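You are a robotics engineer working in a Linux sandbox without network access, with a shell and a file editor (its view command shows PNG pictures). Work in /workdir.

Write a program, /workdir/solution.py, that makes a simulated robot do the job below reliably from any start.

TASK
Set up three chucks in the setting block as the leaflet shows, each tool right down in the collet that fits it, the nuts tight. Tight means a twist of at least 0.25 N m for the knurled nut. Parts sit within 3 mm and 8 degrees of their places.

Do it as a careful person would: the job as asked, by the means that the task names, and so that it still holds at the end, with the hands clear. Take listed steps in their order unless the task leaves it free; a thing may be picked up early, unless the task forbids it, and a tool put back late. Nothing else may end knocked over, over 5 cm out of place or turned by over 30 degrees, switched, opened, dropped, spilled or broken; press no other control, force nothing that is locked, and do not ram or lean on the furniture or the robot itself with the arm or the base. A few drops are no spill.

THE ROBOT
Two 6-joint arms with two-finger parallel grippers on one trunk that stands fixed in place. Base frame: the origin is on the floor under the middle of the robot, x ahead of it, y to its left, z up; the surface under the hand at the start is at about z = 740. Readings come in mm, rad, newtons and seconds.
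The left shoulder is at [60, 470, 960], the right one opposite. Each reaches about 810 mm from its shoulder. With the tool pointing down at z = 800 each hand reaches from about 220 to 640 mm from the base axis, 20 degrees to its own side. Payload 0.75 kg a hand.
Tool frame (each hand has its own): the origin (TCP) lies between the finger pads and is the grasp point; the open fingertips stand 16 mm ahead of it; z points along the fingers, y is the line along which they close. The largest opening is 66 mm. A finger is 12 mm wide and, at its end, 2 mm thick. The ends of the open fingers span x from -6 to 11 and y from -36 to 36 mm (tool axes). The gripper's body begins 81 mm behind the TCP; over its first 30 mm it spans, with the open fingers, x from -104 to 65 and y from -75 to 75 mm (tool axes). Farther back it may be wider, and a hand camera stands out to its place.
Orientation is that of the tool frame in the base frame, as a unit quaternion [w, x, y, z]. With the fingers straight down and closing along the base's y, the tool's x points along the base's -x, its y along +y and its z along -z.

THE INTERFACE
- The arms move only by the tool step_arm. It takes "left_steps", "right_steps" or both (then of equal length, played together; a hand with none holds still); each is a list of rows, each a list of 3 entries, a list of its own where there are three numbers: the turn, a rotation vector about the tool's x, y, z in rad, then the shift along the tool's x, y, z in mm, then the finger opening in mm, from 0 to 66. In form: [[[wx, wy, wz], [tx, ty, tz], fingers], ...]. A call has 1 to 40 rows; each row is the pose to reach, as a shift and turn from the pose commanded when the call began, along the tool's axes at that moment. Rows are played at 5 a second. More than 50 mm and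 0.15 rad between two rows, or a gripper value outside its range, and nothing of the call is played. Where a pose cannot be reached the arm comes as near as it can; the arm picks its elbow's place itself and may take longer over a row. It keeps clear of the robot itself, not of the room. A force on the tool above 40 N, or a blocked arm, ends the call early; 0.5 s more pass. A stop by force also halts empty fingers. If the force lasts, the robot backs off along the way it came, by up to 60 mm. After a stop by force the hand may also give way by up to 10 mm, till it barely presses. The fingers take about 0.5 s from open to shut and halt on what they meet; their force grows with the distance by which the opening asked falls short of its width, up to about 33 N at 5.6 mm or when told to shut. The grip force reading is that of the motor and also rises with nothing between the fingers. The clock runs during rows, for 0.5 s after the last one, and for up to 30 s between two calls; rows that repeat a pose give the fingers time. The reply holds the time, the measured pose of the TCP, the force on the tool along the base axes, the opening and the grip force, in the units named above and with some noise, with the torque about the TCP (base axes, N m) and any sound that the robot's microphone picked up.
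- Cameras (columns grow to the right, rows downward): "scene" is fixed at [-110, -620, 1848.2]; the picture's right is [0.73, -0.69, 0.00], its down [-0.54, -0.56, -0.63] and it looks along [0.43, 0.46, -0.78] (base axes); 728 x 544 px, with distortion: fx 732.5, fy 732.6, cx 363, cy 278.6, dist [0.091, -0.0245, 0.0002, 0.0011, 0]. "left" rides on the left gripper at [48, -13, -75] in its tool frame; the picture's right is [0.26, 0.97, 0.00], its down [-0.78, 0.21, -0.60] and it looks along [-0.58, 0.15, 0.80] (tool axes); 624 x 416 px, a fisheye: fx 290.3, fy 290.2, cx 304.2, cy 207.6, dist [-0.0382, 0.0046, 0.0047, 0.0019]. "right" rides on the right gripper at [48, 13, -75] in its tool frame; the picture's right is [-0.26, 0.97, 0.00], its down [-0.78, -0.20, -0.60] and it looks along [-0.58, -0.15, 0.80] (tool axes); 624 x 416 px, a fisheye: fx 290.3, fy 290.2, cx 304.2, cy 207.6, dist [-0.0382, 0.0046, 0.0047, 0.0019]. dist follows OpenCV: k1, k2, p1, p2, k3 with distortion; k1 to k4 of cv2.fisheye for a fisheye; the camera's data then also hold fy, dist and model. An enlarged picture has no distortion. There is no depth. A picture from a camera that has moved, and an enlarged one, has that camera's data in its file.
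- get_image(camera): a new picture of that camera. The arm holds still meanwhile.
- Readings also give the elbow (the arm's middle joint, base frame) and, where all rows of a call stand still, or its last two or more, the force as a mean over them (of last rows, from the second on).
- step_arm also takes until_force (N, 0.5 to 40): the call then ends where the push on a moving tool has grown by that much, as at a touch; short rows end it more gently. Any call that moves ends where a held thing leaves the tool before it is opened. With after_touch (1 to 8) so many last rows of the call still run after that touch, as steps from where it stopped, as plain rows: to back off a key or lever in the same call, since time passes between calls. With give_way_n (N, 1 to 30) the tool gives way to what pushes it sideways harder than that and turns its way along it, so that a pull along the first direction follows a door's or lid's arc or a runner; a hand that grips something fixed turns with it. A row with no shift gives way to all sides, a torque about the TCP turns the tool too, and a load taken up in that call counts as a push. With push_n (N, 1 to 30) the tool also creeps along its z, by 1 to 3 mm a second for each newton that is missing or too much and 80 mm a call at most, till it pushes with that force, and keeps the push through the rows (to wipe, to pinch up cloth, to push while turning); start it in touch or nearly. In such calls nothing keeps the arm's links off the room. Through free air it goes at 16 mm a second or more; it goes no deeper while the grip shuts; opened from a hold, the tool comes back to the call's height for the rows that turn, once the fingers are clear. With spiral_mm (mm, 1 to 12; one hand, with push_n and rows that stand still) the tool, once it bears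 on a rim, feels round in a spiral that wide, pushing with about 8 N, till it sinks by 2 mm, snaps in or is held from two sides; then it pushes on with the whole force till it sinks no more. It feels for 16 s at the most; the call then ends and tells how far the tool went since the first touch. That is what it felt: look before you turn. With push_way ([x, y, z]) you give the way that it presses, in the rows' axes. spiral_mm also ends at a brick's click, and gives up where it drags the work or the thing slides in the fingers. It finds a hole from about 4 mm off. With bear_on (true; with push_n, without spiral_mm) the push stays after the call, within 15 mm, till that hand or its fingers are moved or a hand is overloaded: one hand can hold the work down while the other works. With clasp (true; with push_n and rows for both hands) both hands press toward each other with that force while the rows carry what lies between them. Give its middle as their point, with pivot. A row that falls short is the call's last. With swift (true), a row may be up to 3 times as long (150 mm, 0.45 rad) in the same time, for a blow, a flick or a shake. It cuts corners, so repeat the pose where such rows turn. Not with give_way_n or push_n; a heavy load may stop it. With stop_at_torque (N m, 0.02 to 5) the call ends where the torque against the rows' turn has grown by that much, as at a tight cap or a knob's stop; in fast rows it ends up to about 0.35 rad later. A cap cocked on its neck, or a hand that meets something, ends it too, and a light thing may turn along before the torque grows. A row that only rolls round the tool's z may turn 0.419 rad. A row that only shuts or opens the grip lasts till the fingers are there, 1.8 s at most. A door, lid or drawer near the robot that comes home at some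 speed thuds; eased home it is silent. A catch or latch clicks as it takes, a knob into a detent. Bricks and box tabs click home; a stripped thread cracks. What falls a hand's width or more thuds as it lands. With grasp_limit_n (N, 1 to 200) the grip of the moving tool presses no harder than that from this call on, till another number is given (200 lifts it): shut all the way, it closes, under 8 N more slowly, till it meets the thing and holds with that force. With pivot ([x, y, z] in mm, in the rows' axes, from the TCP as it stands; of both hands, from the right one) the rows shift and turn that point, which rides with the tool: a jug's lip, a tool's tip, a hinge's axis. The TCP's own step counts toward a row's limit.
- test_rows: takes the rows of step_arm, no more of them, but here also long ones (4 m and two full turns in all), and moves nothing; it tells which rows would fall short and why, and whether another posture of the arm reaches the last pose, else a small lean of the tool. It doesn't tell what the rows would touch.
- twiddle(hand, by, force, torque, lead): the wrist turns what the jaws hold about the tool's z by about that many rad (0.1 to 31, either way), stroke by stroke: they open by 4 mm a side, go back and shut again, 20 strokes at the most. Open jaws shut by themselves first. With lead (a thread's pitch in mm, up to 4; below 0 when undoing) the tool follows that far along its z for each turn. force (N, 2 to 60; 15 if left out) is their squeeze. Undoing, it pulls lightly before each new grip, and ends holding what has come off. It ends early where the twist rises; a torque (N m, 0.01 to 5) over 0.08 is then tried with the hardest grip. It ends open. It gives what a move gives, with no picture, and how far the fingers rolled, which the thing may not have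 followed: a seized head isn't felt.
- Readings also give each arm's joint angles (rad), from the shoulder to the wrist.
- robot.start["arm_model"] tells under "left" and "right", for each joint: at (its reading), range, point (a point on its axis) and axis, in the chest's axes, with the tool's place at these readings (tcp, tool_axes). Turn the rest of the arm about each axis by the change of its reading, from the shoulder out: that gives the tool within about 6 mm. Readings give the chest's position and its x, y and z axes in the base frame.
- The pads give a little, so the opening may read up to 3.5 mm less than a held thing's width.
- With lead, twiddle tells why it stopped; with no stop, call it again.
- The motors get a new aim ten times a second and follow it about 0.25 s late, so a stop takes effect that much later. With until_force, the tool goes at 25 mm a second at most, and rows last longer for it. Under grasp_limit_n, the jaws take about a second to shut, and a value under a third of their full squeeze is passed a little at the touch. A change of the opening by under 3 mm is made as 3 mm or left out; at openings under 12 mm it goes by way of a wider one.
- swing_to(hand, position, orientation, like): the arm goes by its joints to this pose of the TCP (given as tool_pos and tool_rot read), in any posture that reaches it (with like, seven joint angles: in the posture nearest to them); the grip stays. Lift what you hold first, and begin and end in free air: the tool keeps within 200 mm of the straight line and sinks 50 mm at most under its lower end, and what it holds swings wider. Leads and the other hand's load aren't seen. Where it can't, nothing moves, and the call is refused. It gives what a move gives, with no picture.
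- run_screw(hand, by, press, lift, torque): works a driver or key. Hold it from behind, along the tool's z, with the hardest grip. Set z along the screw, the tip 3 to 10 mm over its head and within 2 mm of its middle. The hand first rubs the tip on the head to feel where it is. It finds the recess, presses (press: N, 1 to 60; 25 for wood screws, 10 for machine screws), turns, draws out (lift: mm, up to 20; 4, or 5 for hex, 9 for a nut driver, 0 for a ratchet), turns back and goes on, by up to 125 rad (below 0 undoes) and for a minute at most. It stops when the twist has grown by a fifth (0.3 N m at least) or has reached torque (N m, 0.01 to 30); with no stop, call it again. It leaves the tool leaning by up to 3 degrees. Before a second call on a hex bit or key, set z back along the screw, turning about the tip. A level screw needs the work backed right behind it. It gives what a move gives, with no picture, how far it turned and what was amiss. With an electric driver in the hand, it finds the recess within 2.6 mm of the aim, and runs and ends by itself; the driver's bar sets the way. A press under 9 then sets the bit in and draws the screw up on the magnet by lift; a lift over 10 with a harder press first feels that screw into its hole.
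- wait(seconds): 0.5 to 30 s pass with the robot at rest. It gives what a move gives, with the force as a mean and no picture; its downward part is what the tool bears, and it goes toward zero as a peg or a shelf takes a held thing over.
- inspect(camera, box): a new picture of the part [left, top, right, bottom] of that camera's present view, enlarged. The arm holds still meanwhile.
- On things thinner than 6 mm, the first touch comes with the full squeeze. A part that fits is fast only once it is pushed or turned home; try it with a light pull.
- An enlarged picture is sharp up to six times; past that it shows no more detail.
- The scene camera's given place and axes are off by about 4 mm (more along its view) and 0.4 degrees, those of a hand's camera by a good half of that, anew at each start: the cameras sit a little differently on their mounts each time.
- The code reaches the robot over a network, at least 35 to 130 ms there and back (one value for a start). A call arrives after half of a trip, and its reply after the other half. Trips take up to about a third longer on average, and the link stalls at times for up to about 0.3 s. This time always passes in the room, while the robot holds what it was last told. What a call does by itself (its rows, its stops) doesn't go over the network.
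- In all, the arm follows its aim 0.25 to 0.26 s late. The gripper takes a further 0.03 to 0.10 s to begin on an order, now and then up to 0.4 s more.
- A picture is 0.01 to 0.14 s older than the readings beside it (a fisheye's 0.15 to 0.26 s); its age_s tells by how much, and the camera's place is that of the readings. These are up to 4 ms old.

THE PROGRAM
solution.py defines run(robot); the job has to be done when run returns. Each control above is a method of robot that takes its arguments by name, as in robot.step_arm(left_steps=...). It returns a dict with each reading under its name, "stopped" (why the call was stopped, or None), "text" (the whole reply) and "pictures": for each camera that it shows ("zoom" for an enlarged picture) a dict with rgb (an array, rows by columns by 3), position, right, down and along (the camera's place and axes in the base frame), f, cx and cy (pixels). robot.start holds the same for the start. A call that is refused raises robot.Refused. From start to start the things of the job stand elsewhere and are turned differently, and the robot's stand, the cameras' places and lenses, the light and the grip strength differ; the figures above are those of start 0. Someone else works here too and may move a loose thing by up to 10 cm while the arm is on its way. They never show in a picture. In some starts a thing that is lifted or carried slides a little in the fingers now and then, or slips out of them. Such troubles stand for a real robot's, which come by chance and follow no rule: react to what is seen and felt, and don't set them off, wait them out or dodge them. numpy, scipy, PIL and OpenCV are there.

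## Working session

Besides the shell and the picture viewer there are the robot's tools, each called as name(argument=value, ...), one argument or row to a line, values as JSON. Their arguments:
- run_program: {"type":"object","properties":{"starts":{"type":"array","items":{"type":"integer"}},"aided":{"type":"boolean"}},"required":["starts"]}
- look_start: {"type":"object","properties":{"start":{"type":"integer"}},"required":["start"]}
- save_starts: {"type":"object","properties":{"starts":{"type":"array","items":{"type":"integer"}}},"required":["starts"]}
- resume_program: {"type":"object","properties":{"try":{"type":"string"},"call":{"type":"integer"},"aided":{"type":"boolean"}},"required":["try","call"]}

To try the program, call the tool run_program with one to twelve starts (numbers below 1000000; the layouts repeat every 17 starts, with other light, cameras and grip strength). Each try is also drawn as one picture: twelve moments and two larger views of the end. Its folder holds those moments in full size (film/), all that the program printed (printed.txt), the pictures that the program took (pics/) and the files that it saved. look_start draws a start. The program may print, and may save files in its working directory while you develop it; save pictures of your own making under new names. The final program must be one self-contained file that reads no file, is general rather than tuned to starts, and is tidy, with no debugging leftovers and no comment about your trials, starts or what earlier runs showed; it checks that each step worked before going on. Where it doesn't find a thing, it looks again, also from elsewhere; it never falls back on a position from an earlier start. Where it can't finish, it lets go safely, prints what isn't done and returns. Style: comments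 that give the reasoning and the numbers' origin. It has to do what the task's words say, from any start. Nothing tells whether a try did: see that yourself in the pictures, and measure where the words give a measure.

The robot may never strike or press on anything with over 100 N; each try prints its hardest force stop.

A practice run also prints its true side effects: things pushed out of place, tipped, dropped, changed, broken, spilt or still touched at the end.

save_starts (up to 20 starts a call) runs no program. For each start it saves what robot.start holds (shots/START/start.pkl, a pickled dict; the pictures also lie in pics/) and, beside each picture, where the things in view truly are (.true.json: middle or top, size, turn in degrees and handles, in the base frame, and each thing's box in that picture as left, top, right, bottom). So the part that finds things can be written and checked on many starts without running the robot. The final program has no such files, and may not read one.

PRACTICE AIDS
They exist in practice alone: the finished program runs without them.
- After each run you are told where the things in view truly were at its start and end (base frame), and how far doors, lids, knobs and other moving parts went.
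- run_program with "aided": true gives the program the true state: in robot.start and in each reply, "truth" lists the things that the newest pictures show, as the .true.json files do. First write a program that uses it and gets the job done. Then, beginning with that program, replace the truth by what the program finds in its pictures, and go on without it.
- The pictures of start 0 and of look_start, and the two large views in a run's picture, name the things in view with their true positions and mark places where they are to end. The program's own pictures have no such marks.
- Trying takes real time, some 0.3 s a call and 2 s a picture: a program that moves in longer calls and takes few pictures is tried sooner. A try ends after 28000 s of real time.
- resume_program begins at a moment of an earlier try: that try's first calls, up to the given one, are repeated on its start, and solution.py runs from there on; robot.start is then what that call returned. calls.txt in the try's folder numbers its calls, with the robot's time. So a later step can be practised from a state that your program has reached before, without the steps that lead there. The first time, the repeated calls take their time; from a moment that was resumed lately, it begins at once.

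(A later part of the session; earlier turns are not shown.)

```bash
cd /workdir; cat src/d_sight.py src/e_survey.py
```

```text
# --------------------------------------------------------------------- sight

class Picture:
    """A picture with its lens and the best estimate of where it was taken from."""

    def __init__(self, data, pose, hidden_by=(), blur=0.7):
        self.rgb, self.pose, self.hidden_by, self.blur = data["rgb"], pose, list(hidden_by), blur
        self.focal = np.array([data["f"], data.get("fy", data["f"])])
        self.centre = np.array([data["cx"], data["cy"]])
        self.fisheye, self.dist = data.get("model") == "fisheye", data.get("dist")
        self.size = np.array(self.rgb.shape[1::-1])
        # The root evens out the contrast between the black and the bright parts.
        self.soft = cv2.GaussianBlur(np.sqrt(self.rgb.astype(np.float32) / 255 + 0.02), (0, 0), blur)

    @property
    def eye(self):
        return self.pose[:3, 3]

    def project(self, P):
        q = (np.asarray(P, float) - self.eye) @ self.pose[:3, :3]
        if self.fisheye:
            r = length(q[..., :2]) + 1e-12
            a = np.arctan2(r, q[..., 2])
            xy = q[..., :2] * (a * np.polyval(np.r_[self.dist[::-1], 1], a * a) / r)[..., None]
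        else:
            xy = q[..., :2] / np.maximum(q[..., 2:], 1e-3)
            if self.dist is not None:
                k1, k2, p1, p2, k3 = self.dist
                xy = xy.clip(-1.5, 1.5)
                x, y = xy[..., 0], xy[..., 1]
                r2 = x * x + y * y
                xy = xy * (1 + r2 * (k1 + r2 * (k2 + r2 * k3)))[..., None] + np.stack(
                    [2 * p1 * x * y + p2 * (r2 + 2 * x * x), p1 * (r2 + 2 * y * y) + 2 * p2 * x * y], -1)
        return xy * self.focal + self.centre

    def slopes(self, P):
        """Pixels per mm of a point's shift along x, y and z: (..., 3, 2)."""
        return (self.project(P[..., None, :] + 0.01 * np.eye(3)) - self.project(P)[..., None, :]) / 0.01

    def scale(self, P):
        return float(np.linalg.svd(self.slopes(np.asarray(P, float)))[1].mean())

    def shows(self, pixels, margin=4):
        inside = ((pixels > margin) & (pixels < self.size - 1 - margin)).all(-1)
        # A fisheye's picture is black beyond its circle.
        return inside & (length(pixels - self.centre) < 1.03 * self.focal[0]) if self.fisheye else inside

    def sample(self, image, pixels):
        flat = np.asarray(pixels, np.float32).reshape(-1, 2)
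        padded = np.resize(flat, (-(-len(flat) // 512) * 512, 2)).reshape(-1, 512, 2)
        values = cv2.remap(image, padded, None, cv2.INTER_LINEAR, borderMode=cv2.BORDER_REPLICATE)
        return values.reshape(-1, *image.shape[2:])[:len(flat)].reshape(pixels.shape[:-1] + image.shape[2:])

    def unhidden(self, P, things):
        """Which points have a free line of sight past the things."""
        sight = unit(self.eye - P)
        free = np.ones(len(P), bool)
        for thing in list(things) + self.hidden_by:
            reach = np.hypot(thing.shape.radius, thing.shape.height / 2) + 1
            nearest = ((thing.middle - P) * sight).sum(1)
            near = free & (nearest > -reach) & (length(P + nearest[:, None] * sight - thing.middle) < reach)
            if near.any():
                first = np.maximum(nearest[near] - reach, 1.0)
                last = np.minimum(nearest[near] + reach, length(self.eye - P[near]))
                t = first[:, None] + (last - first)[:, None] * np.linspace(0, 1, 40) ** 1.3
                free[near] = thing.distance(P[near, None] + t[..., None] * sight[near, None]).min(1) > -0.45
        return free

    def edges_of(self, things, others=()):
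        """The things' edges that this picture should show, in the base frame."""
        E = np.concatenate([apply(t.pose, t.shape.edges(apply(inverse(t.pose), self.eye))) for t in things])
        E = E[self.shows(self.project(E[:, 2]))]
        return E[self.unhidden(E[:, 2], list(things) + list(others))]

    def match(self, E, reach):
        """Seek each edge across its run, up to reach pixels: its normal, offset and strength."""
        pixels = self.project(E)
        along = unit(pixels[:, -1] - pixels[:, 0])
        normal = np.stack([-along[:, 1], along[:, 0]], 1)
        step = max(0.5, reach / 16)
        k = max(1, int(round(1.4 * self.blur / step)))
        offsets = step * np.arange(-int(reach / step) - k - 1, int(reach / step) + k + 2)
        profile = self.sample(self.soft, pixels[:, :, None] + offsets[:, None] * normal[:, None, None]).mean(1)
        rise, offsets = length(profile[:, 2 * k:] - profile[:, :-2 * k]), offsets[k:-k]
        peaks = np.zeros_like(rise)
        peaks[:, 1:-1] = rise[:, 1:-1] * ((rise[:, 1:-1] >= rise[:, 2:]) & (rise[:, 1:-1] > rise[:, :-2]))
        # The root keeps a glint from outbidding the edge that lies where it should.
        best = np.argmax(np.sqrt(peaks) * np.exp(-(offsets / reach) ** 2), 1).clip(1, len(offsets) - 2)
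        before, top, after = (rise[np.arange(len(E)), best + i] for i in (-1, 0, 1))
        offset = offsets[best] + step * np.clip((after - before) / (2 * (2 * top - before - after) + 1e-9), -0.5, 0.5)
        return normal, offset, peaks[np.arange(len(E)), best]


class Fit:
    """The rigid motion that lays the edges of some things onto pictures.

    doubt: a 6 x n matrix whose columns are the shifts and turns (about the point
    pivot) that are thought possible, one standard deviation each.
    reaches: how far edges are sought in each round, in mm.
    """

    EDGE = 0.025      # the least rise over two pixels that counts as an edge; grain stays below it

    def __init__(self, pictures, things, doubt, reaches, others=(), pivot=None, start=None):
        self.things, self.doubt = things, doubt
        self.pivot = things[0].middle if pivot is None else pivot
        self.u = np.zeros(doubt.shape[1]) if start is None else np.array(start, float)
        self.seen = self.good = 0
        self.edges, self.information = [], np.zeros((6, 6))
        for reach in reaches:
            if not self.improve(pictures, others, reach):
                break

    @property
    def move(self):
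        return motion(self.doubt @ self.u, self.pivot)

    @property
    def share(self):
        """The share of the edges in view that were found where they belong."""
        return self.good / max(self.seen, 12)

    @property
    def merit(self):
        return self.good * self.share

    @property
    def poses(self):
        return [self.move @ thing.pose for thing in self.things]

    def improve(self, pictures, others, reach):
        moved = [Thing(thing.shape, pose) for thing, pose in zip(self.things, self.poses)]
        pivot = apply(self.move, self.pivot)
        rows, self.edges = [], []
        for picture in pictures:
            E = picture.edges_of(moved, others)
            self.edges.append(E)
            if len(E):
                scale = picture.scale(E[:, 2].mean(0))
                pixels = max(reach * scale, 2.0)
                normal, offset, rise = picture.match(E, pixels)
                per_mm = (picture.slopes(E[:, 2]) * normal[:, None]).sum(-1)
                # An edge is good to about half a pixel, or to the 0.15 mm of the shapes.
                rows.append(np.c_[per_mm, np.cross(E[:, 2] - pivot, per_mm), offset, rise,
                                  np.tile([pixels, np.hypot(0.5, 0.15 * scale)], (len(E), 1))])
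        if not rows:
            self.seen = self.good = 0
            return False
        rows = np.concatenate(rows)
        J, (offset, rise, pixels, noise) = rows[:, :6], rows[:, 6:].T
        A, change = J @ self.doubt, np.zeros(len(self.u))
        for share in (0.5, 0.35, 0.25, 0.2):
            width = np.maximum(share * pixels, noise)
            weight = np.minimum(rise / (2 * self.EDGE), 1) ** 2 / (1 + ((offset - A @ change) / width) ** 2) ** 2
            weight /= 4 * width ** 2
            self.covariance = np.linalg.inv((A.T * weight) @ A + np.eye(len(self.u)))
            change = self.covariance @ ((A.T * weight) @ offset - self.u)
        self.u = self.u + change
        self.information = (J.T * weight) @ J
        self.found = (np.abs(offset - A @ change) < 2 * noise) & (rise > self.EDGE)
        self.seen, self.good = len(rows), int(self.found.sum())
        return True


def doubts(x=0, y=0, z=0, roll=0, pitch=0, yaw=0, axes=np.eye(3)):
    """Standard deviations along and about some axes, as a Fit takes them."""
    sizes = np.array([x, y, z, roll, pitch, yaw], float)
    return (np.kron(np.eye(2), axes) * sizes)[:, sizes > 0]


class Grain:
    """The lie of a picture's edges, blurred, to score a shape at many places at once."""

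    def __init__(self, picture, blur):
        self.picture = picture
        dx, dy = (cv2.Sobel(picture.soft, cv2.CV_32F, *d, scale=1 / 8) for d in ((1, 0), (0, 1)))
        xx, yy, xy = (dx * dx).sum(2), (dy * dy).sum(2), (dx * dy).sum(2)
        # Doubled angles, so that clutter scores zero; every clear edge counts alike.
        lie = np.stack([xx - yy, 2 * xy], -1) / (xx + yy + Fit.EDGE ** 2)[..., None]
        self.lie = cv2.GaussianBlur(lie, (0, 0), max(blur, 0.5))

    def score(self, E, shifts):
        """The mean agreement of the edges E with the picture, for each shift (mm)."""
        picture = self.picture
        pixels = picture.project(E)
        along = unit(pixels[:, -1] - pixels[:, 0])
        wanted = -np.stack([along[:, 0] ** 2 - along[:, 1] ** 2, 2 * along[:, 0] * along[:, 1]], 1)
        at = pixels[:, 2, None].astype(np.float32) + shifts.astype(np.float32) @ picture.slopes(E[:, 2]).astype(np.float32)
        return np.einsum("gsi,gi->s", picture.sample(self.lie, at), wanted.astype(np.float32)) / len(E)


def grid(half, step, axes=np.eye(3)[:2]):
    """Shifts that fill a square, or a cube if three axes are given."""
    marks = np.arange(-half + step / 2, half, step)
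    return np.stack(np.meshgrid(*[marks] * len(axes)), -1).reshape(-1, len(axes)) @ np.array(axes)


def seek(picture, things, moves, shifts, blur, others=()):
    """Score the things after each of the moves and then each of the shifts; best first."""
    grain = Grain(picture, blur * picture.scale(things[0].middle))
    E = picture.edges_of(things, others)
    found = []
    for move in moves if len(E) else ():
        scores = grain.score(apply(move, E), shifts)
        found.append((scores.max(), frame(p=shifts[scores.argmax()]) @ move))
    return [move for _, move in sorted(found, key=lambda f: -f[0])]


def best_fit(pictures, things, moves, doubt, reaches, others=(), pivot=None):
    """Fit from each of several first guesses and keep the one that the pictures bear out best."""
    fits = [Fit(pictures, [Thing(t.shape, move @ t.pose) for t in things], doubt, reaches, others, pivot)
            for move in list(moves) or [np.eye(4)]]
    return max(fits, key=lambda fit: fit.merit)


class Camera:
    """Takes pictures, whole or enlarged round given points. arm is None for the scene camera."""

    def __init__(self, robot, arm=None):
        self.robot, self.arm = robot, arm
        self.name = arm.side if arm else "scene"
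        data = robot.start["pictures"][self.name]
        self.view = Picture(data, stated_camera(data))

    def aimed(self):
        """The camera's present view, for projecting into."""
        if self.arm:
            self.view.pose = self.arm.camera(self.arm.read)
        return self.view

    def take(self, around=None, margin=0.0):
        if around is None:
            return self.develop(self.robot.get_image(camera=self.name)["pictures"][self.name])
        view = self.aimed()
        pixels = view.project(around)
        margin *= view.scale(np.mean(around, 0))
        low, high = pixels.min(0) - margin, pixels.max(0) + margin
        # Past six times an enlargement shows no more.
        half = np.minimum(max((high - low).max(), view.size[0] / 6), view.size - 2) / 2
        middle = np.clip((low + high) / 2, half, view.size - 1 - half)
        return self.enlarge(np.r_[middle - half, middle + half])

    def enlarge(self, box):
        reply = self.robot.inspect(camera=self.name, box=[int(round(v)) for v in box])
        return self.develop(reply["pictures"]["zoom"])

    def develop(self, data):
        arm = self.arm
        if not arm:
            return Picture(data, self.view.pose)
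        # The camera's stated place tells where the joints have crept to meanwhile.
        tool = stated_camera(data) @ inverse(arm.seat)
        arm.read = arm.joints_at(tool, arm.read, turn_doubt=1e-4, joint_doubt=3e-3)
        # A hand camera's enlargements are soft and grainy; more blur costs them no detail.
        picture = Picture(data, arm.camera(arm.read), [Thing(Gripper(arm.gap), arm.pose)],
                          0.7 if data.get("model") == "fisheye" else 1.1)
        picture.read = arm.read
        return picture

    def mosaic(self, corners, per_mm):
        """One fine picture of a region, pieced together from enlargements."""
        view = self.aimed()
        zoom = np.clip(per_mm / view.scale(corners.mean(0)), 1.5, 6)
        outline = cv2.convexHull(view.project(corners).astype(np.float32))
        low = np.maximum(outline.min((0, 1)), 0)
        high = np.minimum(outline.max((0, 1)), view.size - 1)
        tile = view.size / zoom
        counts = np.ceil((high - low) / (tile - 3)).astype(int)
        tiles = []
        for x in np.linspace(low[0], max(high[0] - tile[0], low[0]), counts[0]):
            for y in np.linspace(low[1], max(high[1] - tile[1], low[1]), counts[1]):
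                box = np.minimum([x, y] + tile * [[0, 0], [1, 0], [1, 1], [0, 1]], view.size - 1)
                if cv2.intersectConvexConvex(outline, box.astype(np.float32))[0] > 0.02 * tile.prod():
                    tiles.append(self.enlarge(np.r_[box[0], box[2]]))
        return stitched(tiles, view)


def stitched(tiles, whole):
    """Paste enlargements together, each brought to the whole picture's exposure."""
    focal = np.mean([t.focal[0] for t in tiles])
    low = np.min([-t.centre / t.focal for t in tiles], 0) * focal
    high = np.max([(t.size - t.centre) / t.focal for t in tiles], 0) * focal
    size = tuple(int(v) for v in high - low)
    canvas = np.zeros(size[::-1] + (3,), np.uint8)
    for t in tiles:
        pixels = (grid(0.5, 0.02, np.eye(2)) + 0.5) * t.size
        sights = apply(t.pose, np.c_[(pixels - t.centre) / t.focal, np.ones(len(pixels))])
        gain = np.median(whole.sample(whole.soft, whole.project(sights)) / t.sample(t.soft, pixels), 0) ** 2
        warp = np.c_[np.diag(focal / t.focal), -t.centre * focal / t.focal - low]
        evened = np.clip(t.rgb[1:-1, 1:-1] * gain, 0, 255).astype(np.uint8)
        warp[:, 2] += warp[:, :2].sum(1)
        cv2.warpAffine(evened, warp, size, canvas, borderMode=cv2.BORDER_TRANSPARENT)
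    return Picture({"rgb": canvas, "f": focal, "cx": -low[0], "cy": -low[1]}, whole.pose)


# -------------------------------------------------------------------- survey

# The part of the bench that the arms can work on.
BENCH_LOW, BENCH_HIGH = np.array([210.0, -490.0]), np.array([690.0, 390.0])
BENCH_CORNERS = np.array([(x, y, z) for x in (BENCH_LOW[0], BENCH_HIGH[0])
                          for y in (BENCH_LOW[1], BENCH_HIGH[1]) for z in (TABLE, TABLE + 70)])
# The tool block's three holes: along it, and how high their floors are.
TOOL_HOLES = [frame(p=(0, y, 6)) for y in (-55, 0, 55)]


class Survey:
    """Finds things anywhere on the bench in one picture."""

    CELL = 40.0

    def __init__(self, picture):
        self.picture = picture
        spots = self.spots(12.0)
        spots = spots[picture.shows(picture.project(spots))]
        self.grain = Grain(picture, picture.scale(spots.mean(0)))
        # Most of the bench is bare, so the median is its colour in this light.
        self.bare = np.median(self.colours(spots), 0)

    @staticmethod
    def spots(step):
        x, y = (np.arange(a + step / 2, b, step) for a, b in zip(BENCH_LOW, BENCH_HIGH))
        return np.stack(np.meshgrid(x, y, [TABLE], indexing="ij"), -1)[:, :, 0]

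    def colours(self, P):
        return 2 * np.log(self.picture.sample(self.picture.soft, self.picture.project(P)))

    def tone(self, P):
        """Lightness and warmth (red over blue) at points, as logs against the bare bench."""
        colour = self.colours(P) - self.bare
        return colour.mean(-1), colour[..., 0] - colour[..., 2]

    def looks_right(self, thing):
        """Tell steel, black, gold, wood and the grey block apart; edges alone can mistake them."""
        shape = thing.shape
        if isinstance(shape, Slab):
            top = np.c_[grid(0.4, 0.1, np.eye(2)) * shape.half * 2, np.full(64, shape.height)]
            warmth = np.median(self.tone(apply(thing.pose, top))[1])
            return warmth < -0.2 if shape is BLOCK else warmth > 0.15
        if shape in TOOLS:
            # 67 mm up are the edge finder's red band, the reamer's gold flutes, the test bar's black head.
            facing = unit(apply(inverse(thing.pose), self.picture.eye) * [1, 1, 0])
            band = apply(thing.pose, grid(2, 1, np.eye(3)) + 6 * facing + 67 * UP)
            red, green, blue = self.colours(band).mean(0) - self.bare
            kind = 2 if red < -1.05 else 1 if green - blue > 0.6 else 0
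            return shape is TOOLS[kind] and (kind > 0 or red - green > 0.25)
        light, warmth = np.median(self.tone(apply(thing.pose, shape.points * [0.85, 0.85, 1])), 1)
        return light < -0.6 if shape is NUT else light > -0.75 and warmth < 0.3

    def cells(self, behind):
        """The middles of the cells in view, up to x = behind."""
        spots = self.spots(self.CELL).reshape(-1, 3)
        return spots[(spots[:, 0] < behind + self.CELL / 2) & self.picture.shows(self.picture.project(spots))]

    def unexplained(self, cells, known):
        """Those cells that show edges of something other than the known things."""
        spots = self.spots(3.0) + 8 * UP
        pixels = self.picture.project(spots)
        hidden = ~self.picture.unhidden(spots.reshape(-1, 3), known).reshape(spots.shape[:2])
        edgy = (length(self.picture.sample(self.grain.lie, pixels)) > 0.4) & self.picture.shows(pixels)
        edgy = spots[edgy & (cv2.dilate(np.uint8(hidden), np.ones((5, 5))) == 0)]
        return [cell for cell in cells if (np.abs(edgy - cell).max(1) < 0.7 * self.CELL).sum() > 12]

    def places(self, group, poses, cells, step):
        """The best place of a group of things in each cell and pose, best first."""
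        shifts, found = grid(self.CELL / 2, step), []
        for cell in cells:
            for pose in poses:
                pose = shifted(pose, cell)
                E = self.picture.edges_of([Thing(t.shape, pose @ t.pose) for t in group])
                if len(E) >= 15:
                    scores = self.grain.score(E, shifts)
                    found.append((scores.max(), shifted(pose, shifts[scores.argmax()])))
        return [pose for _, pose in sorted(found, key=lambda f: -f[0])]

    def slab(self, shape, yaws, known, riders=()):
        """Find a block by its colour first and then by its edges and those of its riders."""
        spots = self.spots(10.0) + shape.height * UP
        warmth = self.tone(spots)[1]
        likely = self.picture.shows(self.picture.project(spots)) & (warmth < -0.2 if shape is BLOCK else warmth > 0.15)
        group = [Thing(shape, np.eye(4))] + list(riders)
        # A block is narrow: a wide field of its colour is something else.
        likely = likely.astype(np.float32)
        peak = cv2.blur(likely, (5, 5)) - cv2.blur(likely, (25, 25))
        fits = []
        for cell in np.unique((spots[peak > 0.35][:, :2] - BENCH_LOW) // self.CELL, axis=0):
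            middle = np.r_[BENCH_LOW + (cell + 0.5) * self.CELL, TABLE]
            if all(thing.distance(middle + 20 * UP) > 0 for thing in known):
                pose = self.places(group, [standing(0, 0, 0, a) for a in yaws], [middle], 2.5)[:1]
                fits += [Fit([self.picture], [Thing(t.shape, T @ t.pose) for t in group],
                             doubts(4, 4, yaw=0.04), (4, 2, 1, 1), known) for T in pose]
        for fit in sorted(fits, key=lambda f: -f.good):
            thing = Thing(shape, fit.poses[0])
            # The riders only stand in for tools that may be there, so the block has to convince alone.
            fit = Fit([self.picture], [thing], doubts(2, 2, yaw=0.02), (2, 1, 1), known)
            if fit.share > 0.45 and self.looks_right(thing):
                return Thing(shape, fit.poses[0])
        return None

    def tools_in(self, tool_block, shapes):
        """Those of the tools that stand in the block's holes."""
        found, around = [], [tool_block]
        for shape in shapes:
            fits = []
            for hole in TOOL_HOLES:
                guess = [Thing(shape, tool_block.pose @ hole)]
                moves = seek(self.picture, guess, [np.eye(4)], grid(5, 1), 0.7, around)
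                fits.append(best_fit([self.picture], guess, moves, doubts(1.5, 1.5), (1.5, 1), around))
            fits = [f for f in fits if f.share > 0.4 and self.looks_right(Thing(shape, f.poses[0]))]
            found += [Thing(shape, max(fits, key=lambda f: f.merit).poses[0])] if fits else []
        return found

    def parts(self, shapes, count, known, behind, lying=False, doubted=()):
        """Up to count new parts of these like shapes, each as the shape that fits it best.

        doubted: places where a closer look has failed to show such a part.
        """
        typical, cells = shapes[len(shapes) // 2], self.cells(behind)
        poses, doubt = [np.eye(4)], doubts(4, 4)
        if lying:
            # At half a step's yaw the part's ends are 2 mm off, which the blur forgives.
            yaws = np.linspace(0, 2 * np.pi, int(typical.height * 0.8), endpoint=False)
            poses, doubt = frame(spin(2, yaws)) @ typical.lying, doubts(4, 4, 0, 0.02, 0.02, 0.06)
            cells = self.unexplained(cells, known)
        likely = (Thing(typical, pose) for pose in self.places([Thing(typical, np.eye(4))], poses, cells, 2.0))
        found = []
        for guess in islice((t for t in likely if has_room(t, known) and self.looks_right(t)), 30):
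            fits = [Fit([self.picture], [Thing(s, guess.pose)], doubt, (2, 1, 1), known) for s in shapes]
            fit = max(fits, key=lambda f: f.good)
            thing = Thing(fit.things[0].shape, fit.poses[0])
            # Something that is mostly hidden could be borrowing the edges of what hides it.
            if fit.share > 0.55 and fit.good >= 25 and self.looks_right(thing):
                found.append((fit.merit * 0.4 ** sum(length(p - thing.middle) < 20 for p in doubted), thing))
        chosen = []
        for _, thing in sorted(found, key=lambda f: -f[0]):
            if len(chosen) < count and has_room(thing, chosen):
                chosen.append(thing)
        return chosen


def bore_of(picture, collet):
    """The radius of a collet's bore; its edge shows 0.6 mm farther out, on the chamfer."""
    radii = np.arange(4.5, 9.6, 0.25)
    grain = Grain(picture, 0.25 * picture.scale(collet.middle))
    scores = [grain.score(apply(collet.pose, round_edges(r, 39, 30)), grid(0.75, 0.5)).max() for r in radii]
    return radii[np.argmax(np.convolve(scores, np.ones(3), "same"))] - 0.6


def yaw_scores(picture, body, others, yaws):
    """How well a body's shank agrees with a picture, turned by each of the yaws."""
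    grain, scores = Grain(picture, 0.3 * picture.scale(body.middle)), []
    for yaw in yaws:
        turned = Thing(BODY, body.pose @ standing(0, 0, 0, yaw))
        E = picture.edges_of([turned], others)
        E = E[apply(inverse(turned.pose), E[:, 2])[:, 2] < BODY.SHANK_LENGTH - 1]
        scores.append(grain.score(E, grid(0.75, 0.5)).max() * len(E) / (len(E) + 10) if len(E) else 0.0)
    return np.array(scores)


def has_room(thing, others):
    P = apply(thing.pose, np.vstack([thing.shape.points, thing.shape.points * [0.5, 0.5, 1]]))
    return all(other.distance(P).min() > -4 and length(other.middle - thing.middle) > 24 for other in others)


class Leaflets:
    """The sheets that lean behind the work, their feet at x = foot."""

    LEAN = 63 * DEG

    def __init__(self, foot):
        self.foot = foot

    def distance(self, P):
        return (self.foot - P[..., 0]) * np.sin(self.LEAN) + (P[..., 2] - TABLE) * np.cos(self.LEAN)


class Clutter(Leaflets):
    """Whatever else stands on the bench: all that isn't bare, and the leaflets behind."""

    STEP = 4.0
    HEIGHT = 38.0         # the neighbouring kits' nearest things are lower than this

    def __init__(self, survey, block, known):
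        picture, spots = survey.picture, survey.spots(self.STEP)
        light, warmth = survey.tone(spots)
        hidden = ~picture.unhidden(spots.reshape(-1, 3), known).reshape(light.shape)
        seen = picture.shows(picture.project(spots)) & ~cv2.dilate(np.uint8(hidden), np.ones((7, 7))).astype(bool)
        bare = seen & (np.abs(warmth) < 0.17) & (light > -0.9) & (light < 0.35)
        front = np.flatnonzero(bare.mean(1) > 0.15)[0]
        foreign = cv2.morphologyEx(np.uint8(seen & ~bare), cv2.MORPH_OPEN, np.ones((3, 3)))
        foreign[:front + 4] = 0
        self.gaps = cv2.distanceTransform(1 - foreign, cv2.DIST_L2, 5) * self.STEP
        # The leaflet's foot is where the bare bench ends behind the block.
        x, y = block.pose[:2, 3]
        behind = (spots[:, 0, 0] > x + 100)[:, None] & (np.abs(spots[0, :, 1] - y) < 150)
        covered = np.flatnonzero((foreign * behind).sum(1) > 0.5 * (seen * behind).sum(1) + 5)
        super().__init__(spots[covered[0], 0, 0] - self.STEP if len(covered) else BENCH_HIGH[0])

    def distance(self, P):
        cell = np.clip((P[..., :2] - BENCH_LOW) // self.STEP, 0, np.array(self.gaps.shape) - 1).astype(int)
        beside, above = self.gaps[cell[..., 0], cell[..., 1]] - self.STEP / 2, P[..., 2] - TABLE - self.HEIGHT
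        return np.minimum(np.maximum(beside, above), super().distance(P))
```

```bash
cd /workdir; cat src/f_plan.py src/g_calibrate.py src/h_job.py
```

```text
# ------------------------------------------------------------------ planning

CASE_POINTS = Gripper.case_points()


class Bench:
    """All that the hand has to keep clear of."""

    FAR = 25.0            # clearances beyond this are all the same

    def __init__(self, things, clutter=None):
        self.things, self.clutter = list(things), clutter

    def besides(self, *things):
        return [t for t in self.things if t not in things]

    def distance(self, P, without=()):
        found = np.minimum(P[:, 2] - TABLE, self.FAR)
        if self.clutter:
            found = np.minimum(found, self.clutter.distance(P))
        things = [t for t in self.things if t not in without and t.in_hand is None and not t.lost]
        low = np.flatnonzero(P[:, 2] < TABLE + 150 + self.FAR)
        Q = P[low]
        for thing in things:
            reach = np.hypot(thing.shape.radius, thing.shape.height / 2) + self.FAR
            near = low[((Q - thing.middle) ** 2).sum(1) < reach ** 2]
            found[near] = np.minimum(found[near], thing.distance(P[near]))
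        return found

    def clearance(self, poses, points, without=()):
        """For each pose, the least distance of some points in its frame from anything."""
        found = [np.zeros(0)]
        for first in range(0, len(poses), 200):
            T = poses[first:first + 200]
            P = points @ np.swapaxes(T[:, :3, :3], 1, 2) + T[:, None, :3, 3]
            found.append(self.distance(P.reshape(-1, 3), without).reshape(len(T), -1).min(1))
        return np.concatenate(found)

    def hand_clearance(self, poses, opening, without=()):
        # The case is less well known than the fingers, and thin things can poke between its points.
        return np.minimum(self.clearance(poses, Gripper(opening).finger_points(), without),
                          self.clearance(poses, CASE_POINTS, without) - 4)

    def awkwardness(self, side, tools, opening, rise, without=()):
        """A cost for working at each of the tool poses and rising from it; infinite where it can't be done."""
        room = np.min([joint_room(backward(side, shifted(tools, up * UP))) for up in (0, rise / 2, rise)], 0)
        clear = np.zeros(room.shape)
        # Heights are known better than places, and the fingertips work close above things.
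        clear[room > 0] = self.hand_clearance(shifted(tools[room > 0], 4 * UP), opening, without)
        # The straighter the elbow and the flatter the hand, the more the hand scatters and yields.
        straight = np.maximum(1.3 - backward(side, tools)[..., 2], 0)
        cost = (3 * np.maximum(1 - room / 0.25, 0) ** 2 + 5 * np.maximum(1 - clear / 10, 0) ** 2
                + 1.5 * straight ** 2 + 0.3 * (np.arccos(-tools[..., 2, 2].clip(-1, 1)) / (30 * DEG) - 0.8) ** 2)
        return np.where(clear > 3, cost, np.inf)

    def route(self, arm, goal):
        """Legs of joint angles to the goal: up by the shoulder as far as needed, across, down."""
        start, held = arm.joints, arm.held
        lifts = np.array([0, 0.04, 0.08, 0.14, 0.22, 0.32, 0.45, 0.6])
        for up, down in sorted(((a, b) for a in lifts for b in lifts), key=sum):
            corners = [start, start - [0, up, 0, 0, 0, 0], goal - [0, down, 0, 0, 0, 0], goal]
            legs = [np.linspace(a, b, 2 + int(np.abs(b - a).max() / 0.02))
                    for a, b in zip(corners, corners[1:]) if np.any(a != b)]
            poses = forward(arm.side, np.concatenate(legs))
            room = self.hand_clearance(poses, arm.gap)
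            if held:
                room = np.minimum(room, self.clearance(poses, apply(held.in_hand, held.shape.points)))
            # Near its ends a route may be as tight as they are. On the way the arm trails by up
            # to 12 mm, and a part may also slide down in the fingers.
            way = np.r_[0, np.cumsum(length(np.diff(poses[:, :3, 3], axis=0)))]
            wanted = np.minimum(room[0] + 0.2 * way, room[-1] + 0.2 * (way[-1] - way)) - 1.5
            if (room >= np.minimum(wanted, 23 if held else 15)).all():
                return legs
        return None

    def travel(self, arm, goal, opening=None):
        if not arm.aim_known:
            arm.swing(arm.joints)
        legs = self.route(arm, goal)
        if legs is None:
            raise Trouble("no free way for the %s arm" % arm.side)
        for leg in legs:
            arm.glide(leg, speed=150 if arm.held else 220, opening=opening)


def park_joints(side):
    """Beside the trunk, out of the scene camera's way and of the other arm's."""
    sign = 1 if side == "left" else -1
    return backward(side, frame(hand_axes(-sign * 60 * DEG, 0), (130, sign * 230, 1080)))


class Hold:
    """How a shape is gripped: the point z of its axis lies ahead of the TCP, between the pads.

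    Heading and tilt of a grasp count in the part's frame; rise is how far the hand lifts.
    """

    HEADINGS = np.arange(0, 360, 5) * DEG

    def __init__(self, z, ahead, width, rise=40.0, tilts=(0, 70)):
        self.z, self.ahead, self.width, self.rise = z, ahead, width, rise
        self.opening = min(width + 16.0, WIDE_OPEN)
        self.tilts = np.arange(tilts[0], tilts[1] + 1, 5) * DEG
        self.grasps = self.grasp(*np.meshgrid(self.HEADINGS, self.tilts))

    def grasp(self, heading, tilt):
        """The tool's pose in the part's frame. The pads' middle is 2.5 mm off the tool's z."""
        return frame(hand_axes(heading, tilt), (0, 0, self.z)) @ frame(p=(-2.5, 0, -self.ahead))

    def slide(self, part):
        """How far a held part is from where this hold should have it."""
        return length(apply(part.in_hand, self.z * UP) - (2.5, 0, self.ahead))


# The heights keep the fingertips some 3 mm above the bench, the block or the collet.
HOLDS = {BODY: Hold(49, 4, 42), NUT: Hold(12.5, 9, 50),
         TOOLS[0]: Hold(68, 4, 13, 48), TOOLS[1]: Hold(72, 4, 14, 48), TOOLS[2]: Hold(70, 4, 20, 48)}
HOLDS.update({shape: Hold(32, 9, 32) for shape in COLLETS})
# The thinner a lying part, the nearer to the fingertips it has to be taken.
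LYING_HOLDS = {BODY: Hold(46, 8, 42, tilts=(20, 130)), NUT: Hold(12.5, 9, 50, tilts=(20, 130)),
               TOOLS[0]: Hold(67, 13, 13, tilts=(30, 130)), TOOLS[1]: Hold(67, 13, 14, tilts=(30, 130)),
               TOOLS[2]: Hold(68, 11, 20, tilts=(30, 130))}
LYING_HOLDS.update({shape: Hold(32, 10, 32, tilts=(20, 130)) for shape in COLLETS})


# --------------------------------------------------------------- calibration

# Standard deviations of Arm.error: joint offsets, then the camera's seat (shift, turn).
ARM_DOUBT = np.r_[0.015, 0.015, 0.02, 0.04, 0.04, 0.04, 2, 2, 2, 0.004, 0.004, 0.004]


def view_joints(arm, bench, point, count, distances=(220, 270, 340)):
    """Up to count postures, as unlike as may be, from which the hand camera sees a point past the fingers."""
    bearing = np.arctan2(*(point - SHOULDER[arm.side])[1::-1])
    heading, tilt, roll, far = (v.ravel() for v in np.meshgrid(
        np.arange(-60, 61, 15) * DEG, np.arange(0, 61, 10) * DEG, np.array([-30, 0, 30]) * DEG, distances))
    R = hand_axes(bearing + heading, tilt) @ spin(2, roll)
    poses = frame(R, point - R @ arm.seat[:3, 3] - far[:, None] * (R @ unit(np.array([-0.1, 0, 1]))))
    q = backward(arm.side, poses)
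    fine = joint_room(q) > 0.12
    fine[fine] = bench.hand_clearance(poses[fine], WIDE_OPEN) > 20
    q, far = q[fine], far[fine]
    chosen = [int(np.argmin(length(q - q.mean(0)) + far / 100))] if len(q) else []
    while len(chosen) < min(count, len(q)):
        chosen.append(int(np.argmax(length(q[:, None] - q[chosen]).min(1) / far)))
    return q[chosen]


class Sighting:
    """The setting block as one hand picture shows it."""

    def __init__(self, arm, picture, block, slack):
        self.arm, self.picture = arm, picture
        sight = unit(block.middle - picture.eye)
        across = np.linalg.svd(sight[None])[2][1:]
        rolls = [motion(np.r_[0, 0, 0, a * sight], block.middle) for a in np.arange(-4, 5) * 2 * DEG]
        self.fit(block, seek(picture, [block], rolls, grid(slack, 2, across), 1.2)[:3], (5, 3, 2, 1, 0.6))

    def fit(self, block, moves, reaches):
        picture = self.picture
        fit = best_fit([picture], [block], moves, doubts(10, 10, 10, 0.06, 0.06, 0.06), reaches)
        self.sound = fit.share > 0.6 and fit.good > 40
        self.seen = inverse(picture.pose) @ fit.poses[0] @ frame(p=(0, 0, BLOCK.height / 2))
        # Besides the fit's own doubt, the arm's links yield by some tenths of a mm.
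        scatter = np.diag(np.repeat([0.25, 0.001], 3) ** 2)
        self.root = np.linalg.cholesky(np.linalg.inv(np.linalg.inv(fit.information + 1e-6 * np.eye(6)) + scatter)).T

    def misfit(self, error, block_pose):
        return self.root @ difference(self.arm.camera(self.picture.read, error) @ self.seen,
                                      block_pose @ frame(p=(0, 0, BLOCK.height / 2)))


def adjust(arms, block, guess, sightings):
    """Set the arms' errors and the block's pose so that all sightings agree."""
    def unpacked(u):
        errors = {arm: u[3 + 12 * k:15 + 12 * k] * ARM_DOUBT for k, arm in enumerate(arms)}
        return errors, guess @ standing(10 * u[0], 10 * u[1], 0, 0.02 * u[2])

    def misfits(u):
        errors, pose = unpacked(u)
        return np.concatenate([u] + [s.misfit(errors[s.arm], pose) for s in sightings if s.sound])

    errors, block.pose = unpacked(least_squares(misfits, np.zeros(3 + 12 * len(arms)), loss="soft_l1", f_scale=2.5).x)
    for arm in arms:
        arm.error = errors[arm]


def calibrate(arms, block):
    """Learn where the hands truly are from their pictures of the bolted block."""
    # Nothing else is known yet: keep above the tallest tool and short of the leaflet.
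    bench = Bench([Thing(Slab("bench", 2000, 2000, 115), standing(500, 0))], Leaflets(block.pose[0, 3] + 110))
    guess, sightings = block.pose, []
    for arm in arms:
        own = []
        for q in view_joints(arm, bench, block.middle, 14):
            if bench.route(arm, q) is None:
                continue
            bench.travel(arm, q)
            own.append(Sighting(arm, arm.eye.take(), block, 24 if any(s.sound for s in own) else 60))
            adjust(arms, block, guess, sightings + own)
            if sum(s.sound for s in own) == 7:
                break
        if sum(s.sound for s in own) < 4:
            raise Trouble("the %s hand's camera does not find the setting block" % arm.side)
        sightings += own
        bench.travel(arm, park_joints(arm.side))
    for s in sightings:
        s.picture.pose = s.arm.camera(s.picture.read)
        s.fit(block, (), (2, 1, 0.6))
    adjust(arms, block, guess, sightings)


# ------------------------------------------------------------------- the work

# The leaflet's chucks T1 to T3, each from the bottom up.
CHUCKS = [(BODY, collet, tool, NUT) for collet, tool in zip(COLLETS, TOOLS)]
LIKE_PARTS = [([NUT], 3), ([BODY], 3), (COLLETS, 3)] + [([tool], 1) for tool in TOOLS]


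class Workplace:
    """The arms and what is known of the bench; it keeps that knowledge up to date."""

    def __init__(self, robot):
        self.arms = [Arm(robot, side) for side in ("right", "left")]
        self.scene = Camera(robot)
        self.block = self.overview = None
        self.bench = Bench([])
        self.stacks = [[], [], []]
        self.misses = []          # tool poses from which a part was not where it should be

    def prepare(self):
        """Find the setting block, and bring both hands and the scene camera to agree on it."""
        for arm in self.arms:
            arm.swing(park_joints(arm.side))
        yaws = np.arange(-12, 13, 2) * DEG
        self.block = (Survey(self.scene.take()).slab(BLOCK, yaws, [])
                      or Survey(self.scene.mosaic(BENCH_CORNERS, 1.2)).slab(BLOCK, yaws, []))
        if not self.block:
            raise Trouble("the setting block is not in sight")
        calibrate(self.arms, self.block)
        self.bench = Bench([self.block])
        view, block = self.scene.view, self.block
        picture = self.scene.take(apply(block.pose, BLOCK.outline(BLOCK.height)[:, 0]), 25)
        shift = seek(picture, [block], [np.eye(4)], grid(30, 1.5), 1.0)[0][:3, 3]
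        doubt = doubts(3, 3, 5, 0.005, 0.005, 0.005, view.pose[:3, :3])
        fit = Fit([picture], [block], doubt, (3, 2, 1, 0.6), pivot=view.eye,
                  start=np.r_[np.linalg.solve(doubt[:3, :3], shift), 0, 0, 0])
        view.pose = inverse(fit.move) @ view.pose

    def socket(self, k):
        """The pose of a body that is home in socket k, a little deeper if anything."""
        return self.block.pose @ frame(p=(0, BLOCK.SOCKETS[k], BLOCK.height + 1 - BODY.SHANK_LENGTH))

    def on_block(self, thing):
        return any(length((thing.pose - self.socket(k))[:2, 3]) < 15 for k in range(3))

    def park(self, but=None):
        for arm in self.arms:
            if arm is not but and np.abs(arm.joints - park_joints(arm.side)).max() > 0.1:
                self.bench.travel(arm, park_joints(arm.side))

    def find(self, shape):
        """The part of this shape to fit next. It looks again if need be, at last with the hands."""
        if not self.spares(shape) or self.disturbed():
            self.survey()
        if not self.spares(shape):
            self.search(shape)
        if not self.spares(shape):
            raise Trouble("no %s is in sight" % shape.name)
        # One that is stuck in the chuck comes first. Else from left to right, as the sockets go.
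        return max(self.spares(shape), key=lambda part: (self.on_block(part), part.pose[1, 3]))

    def spares(self, shape):
        return [t for t in self.bench.things if t.shape is shape and not t.lost and t not in sum(self.stacks, [])]

    def disturbed(self):
        """Whether a loose thing has left its place, as far as the arms leave the bench in view."""
        if any(thing.lost for thing in self.bench.things):
            return True
        picture = self.scene.take()
        grain, links = Grain(picture, 0.5), np.vstack([arm.links() for arm in self.arms])
        for thing in self.bench.things:
            beside = length(np.cross(links - thing.middle, unit(picture.eye - thing.middle))).min()
            if beside > 100 + thing.shape.radius and not self.on_block(thing):
                E = picture.edges_of([thing], self.bench.besides(thing))
                # A thing in its place scores 0.35 or more, the bare bench 0.15 at most.
                if len(E) > 15 and grain.score(E, grid(6, 1.5)).max() < 0.22:
                    say("GONE", thing.shape.name, thing.middle, grain.score(E, grid(6, 1.5)).max())
                    return True
        return False

    def survey(self):
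        """Find anew all that stands or lies loose on the bench."""
        self.park()
        self.overview = Survey(self.scene.mosaic(BENCH_CORNERS, 1.6))
        self.complete(self.overview, [t for t in self.bench.things if self.on_block(t) and not t.lost])
        self.name_collets()

    def search(self, shape):
        """Look over the bench with the hands' cameras, which see past what hides it from the scene camera."""
        for arm, ys in zip(self.arms, ((-330, -100), (50, 260))):
            self.park(but=arm)
            for point in [np.array([x, y, TABLE]) for y in ys for x in (350, 560)]:
                for q in view_joints(arm, self.bench, point, 1):
                    self.bench.travel(arm, q, WIDE_OPEN)
                    self.complete(Survey(arm.eye.take()), self.bench.things)
                if self.spares(shape):
                    return

    def complete(self, survey, known):
        """Add to the known things those that are missing and that the survey shows."""
        known, yaws = list(known), np.arange(0, 180, 3) * DEG

        def having(shapes):
            return [t for t in known if t.shape in shapes]

        for shape, riders in ((TOOL_BLOCK, [Thing(TOOLS[1], hole) for hole in TOOL_HOLES]), (CHUCK_BLOCK, [])):
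            if not having([shape]):
                known += filter(None, [survey.slab(shape, yaws, known, riders)])
        for tool_block in having([TOOL_BLOCK]):
            known += survey.tools_in(tool_block, [tool for tool in TOOLS if not having([tool])])
        # The leaflet's drawings of the parts must not be taken for parts.
        behind = max(Clutter(self.overview, self.block, known).foot - 30, self.block.pose[0, 3] + 105)
        for lying in (False, True):
            for shapes, count in LIKE_PARTS:
                if len(having(shapes)) < count:
                    free = [s for s in shapes if len(shapes) == 1 or not having([s])]
                    known += survey.parts(free, count - len(having(shapes)), known, behind, lying,
                                          [tool[:3, 3] for tool in self.misses])
        self.bench = Bench(known, Clutter(self.overview, self.block, known))
        say("survey", behind, [(t.shape.name[:8], *np.round(t.middle[:2]).tolist()) + (() if t.upright else ("lying",)) for t in known])

    def name_collets(self):
        """Tell the loose collets apart by their bores; a lying one is what is left over."""
        collets = [t for t in self.bench.things if t.shape in COLLETS]
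        loose = [t for t in collets if not self.on_block(t)]
        shapes = [s for s in COLLETS if s not in [t.shape for t in collets if t not in loose]]
        bores = {}
        for collet in [t for t in loose if t.upright]:
            picture = self.scene.take(collet.middle[None])
            collet.pose = Fit([picture], [collet], doubts(2, 2, 1), (1.5, 1, 0.6), self.bench.besides(collet)).poses[0]
            bores[collet] = bore_of(picture, collet)
        say("bores", list(bores.values()))
        names = min(permutations(shapes, len(loose)),
                    key=lambda order: sum((bores.get(t, s.bore) - s.bore) ** 2 for t, s in zip(loose, order)))
        for collet, shape in zip(loose, names):
            collet.shape = shape

    def locate(self, arm, part, slack):
        """Find a resting part within slack of its place; returns the hand's picture, or None."""
        others = self.bench.besides(part)
        picture = arm.eye.take(part.points, slack + 3)
        turns = [motion(np.r_[0, 0, 0, a * UP], part.middle) for a in ([0] if part.upright else np.arange(-4, 5) * 0.03)]
        doubt = doubts(2, 2, 2, 0.006, 0.006) if part.upright else doubts(2, 2, 2, 0.03, 0.03, 0.03)
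        moves = seek(picture, [part], turns, grid(slack, 0.7), 0.5, others)[:2]
        fit = best_fit([picture], [part], moves, doubt, (1.5, 1, 0.7, 0.5, 0.4), others)
        say("locate", part.shape.name, fit.poses[0][:3, 3] - part.pose[:3, 3], fit.good, fit.seen)
        if fit.share < 0.5:
            sketch(picture, [fit], "unfound")
            return None
        part.pose = fit.poses[0]
        if part.shape is BODY:
            self.read_yaw(picture, part)
        return picture

    def read_yaw(self, picture, body):
        """Turn a body's pose so that its flats lie as the picture shows them, if it shows them clearly."""
        others, yaws = self.bench.besides(body), np.arange(0, 180, 3) * DEG
        scores = yaw_scores(picture, body, others, yaws)
        best = yaws[scores.argmax()]
        rival = scores[np.abs(wrapped(yaws - best, np.pi)) > 15 * DEG].max()
        say("yaw", round(wrapped(best, np.pi) / DEG), "%.3f %.3f" % (scores.max(), rival))
        if scores.max() > 0.1 and scores.max() > 1.12 * rival:
            body.pose = body.pose @ standing(0, 0, 0, wrapped(best, np.pi))
            doubt = doubts(0.3, 0.3, 0.3, 0.002, 0.002, 0.04, body.pose[:3, :3])
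            body.pose = Fit([picture], [body], doubt, (1, 0.5, 0.4), others).poses[0]
            body.yaw_known = True

    def look_in_hand(self, arm, also=np.zeros((0, 3)), fresh=False):
        """Measure how the part sits in the fingers. Returns the picture, which also takes in
        some points, or None if it doesn't show the part."""
        part, others = arm.held, self.bench.besides(arm.held)
        part.pose = arm.held_pose
        slide = 0.0 if fresh else 35.0
        picture = arm.eye.take(np.vstack([part.points, part.points - slide / 2 * UP, also]), 3)
        part.pose, axes, tcp = arm.held_pose, arm.pose[:3, :3], arm.pose[:3, 3]
        # Between flat pads a part can only slide along them and swivel about the line that joins them.
        doubt = doubts(1, 2 if fresh else 0.2, 1, 0.01 if fresh else 0.002, 0.02, 0.01 if fresh else 0.002, axes)
        if part.shape is BODY:
            doubt = np.hstack([doubt, doubts(yaw=0.05 if fresh else 0.01, axes=part.pose[:3, :3])])
        fit = Fit([picture], [part], doubt, (2, 1, 0.5, 0.4) if fresh else (1, 0.5, 0.4), others, tcp)
        if not fresh:
            swivels = [motion(np.r_[0, 0, 0, a * axes[:, 1]], tcp) for a in np.arange(-16, 17) * 2 * DEG]
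            slides = grid(slide, 1.0, [np.cross(axes[:, 1], UP), UP])
            slides = slides[(slides[:, 2] < 12) & (length(slides[:, :2]) < 8)]
            moves = seek(picture, [part], swivels, slides, 0.5, others)[:3]
            slid = best_fit([picture], [part], moves, doubt, (1.5, 1, 0.5, 0.4), others, tcp)
            fit = slid if slid.merit > 1.2 * fit.merit else fit
        say("in hand", difference(inverse(arm.pose) @ fit.poses[0], part.in_hand) * [1, 1, 1, 57, 57, 57], fit.good, fit.seen)
        if fit.share < 0.45:
            sketch(picture, [fit], "unheld")
            return None
        part.pose = fit.poses[0]
        if part.shape is BODY and not part.yaw_known:
            self.read_yaw(picture, part)
        part.in_hand = inverse(arm.pose) @ part.pose
        return picture

    def align(self, picture, things, about):
        """The small motion that brings the block and what is on it to where a picture shows them."""
        fit = Fit([picture], things, doubts(2, 2, 0.5, 0.002, 0.002, 0.004), (2, 1, 0.5, 0.4),
                  self.bench.besides(*things), about)
        say("align", fit.doubt @ fit.u * [1, 1, 1, 57, 57, 57], fit.good, fit.seen)
        return fit.move if fit.share > 0.3 else np.eye(4)

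    def look_on_block(self, arm, part, seat):
        """Measure a part that should be at a seat against what is under it; tells whether it is seen."""
        under = [t for t in self.bench.besides(part) if self.on_block(t) and not t.lost]
        part.pose = seat
        picture = arm.eye.take(part.points, 14)
        picture.pose = inverse(self.align(picture, under, seat[:3, 3])) @ picture.pose
        others = self.bench.besides(part)
        moves = [np.eye(4)] + seek(picture, [part], [np.eye(4)], np.arange(-6, 35, 0.4)[:, None] * UP, 0.4, others)
        fit = best_fit([picture], [part], moves, doubts(0.5, 0.5, 2, 0.02, 0.02), (1.5, 1, 0.5, 0.4), others)
        say("SEATED", part.shape.name, difference(fit.poses[0], seat) * [1, 1, 1, 57, 57, 57], fit.good, fit.seen)
        sketch(picture, [fit], "seated")
        part.pose = fit.poses[0]
        return fit.share > 0.5
```

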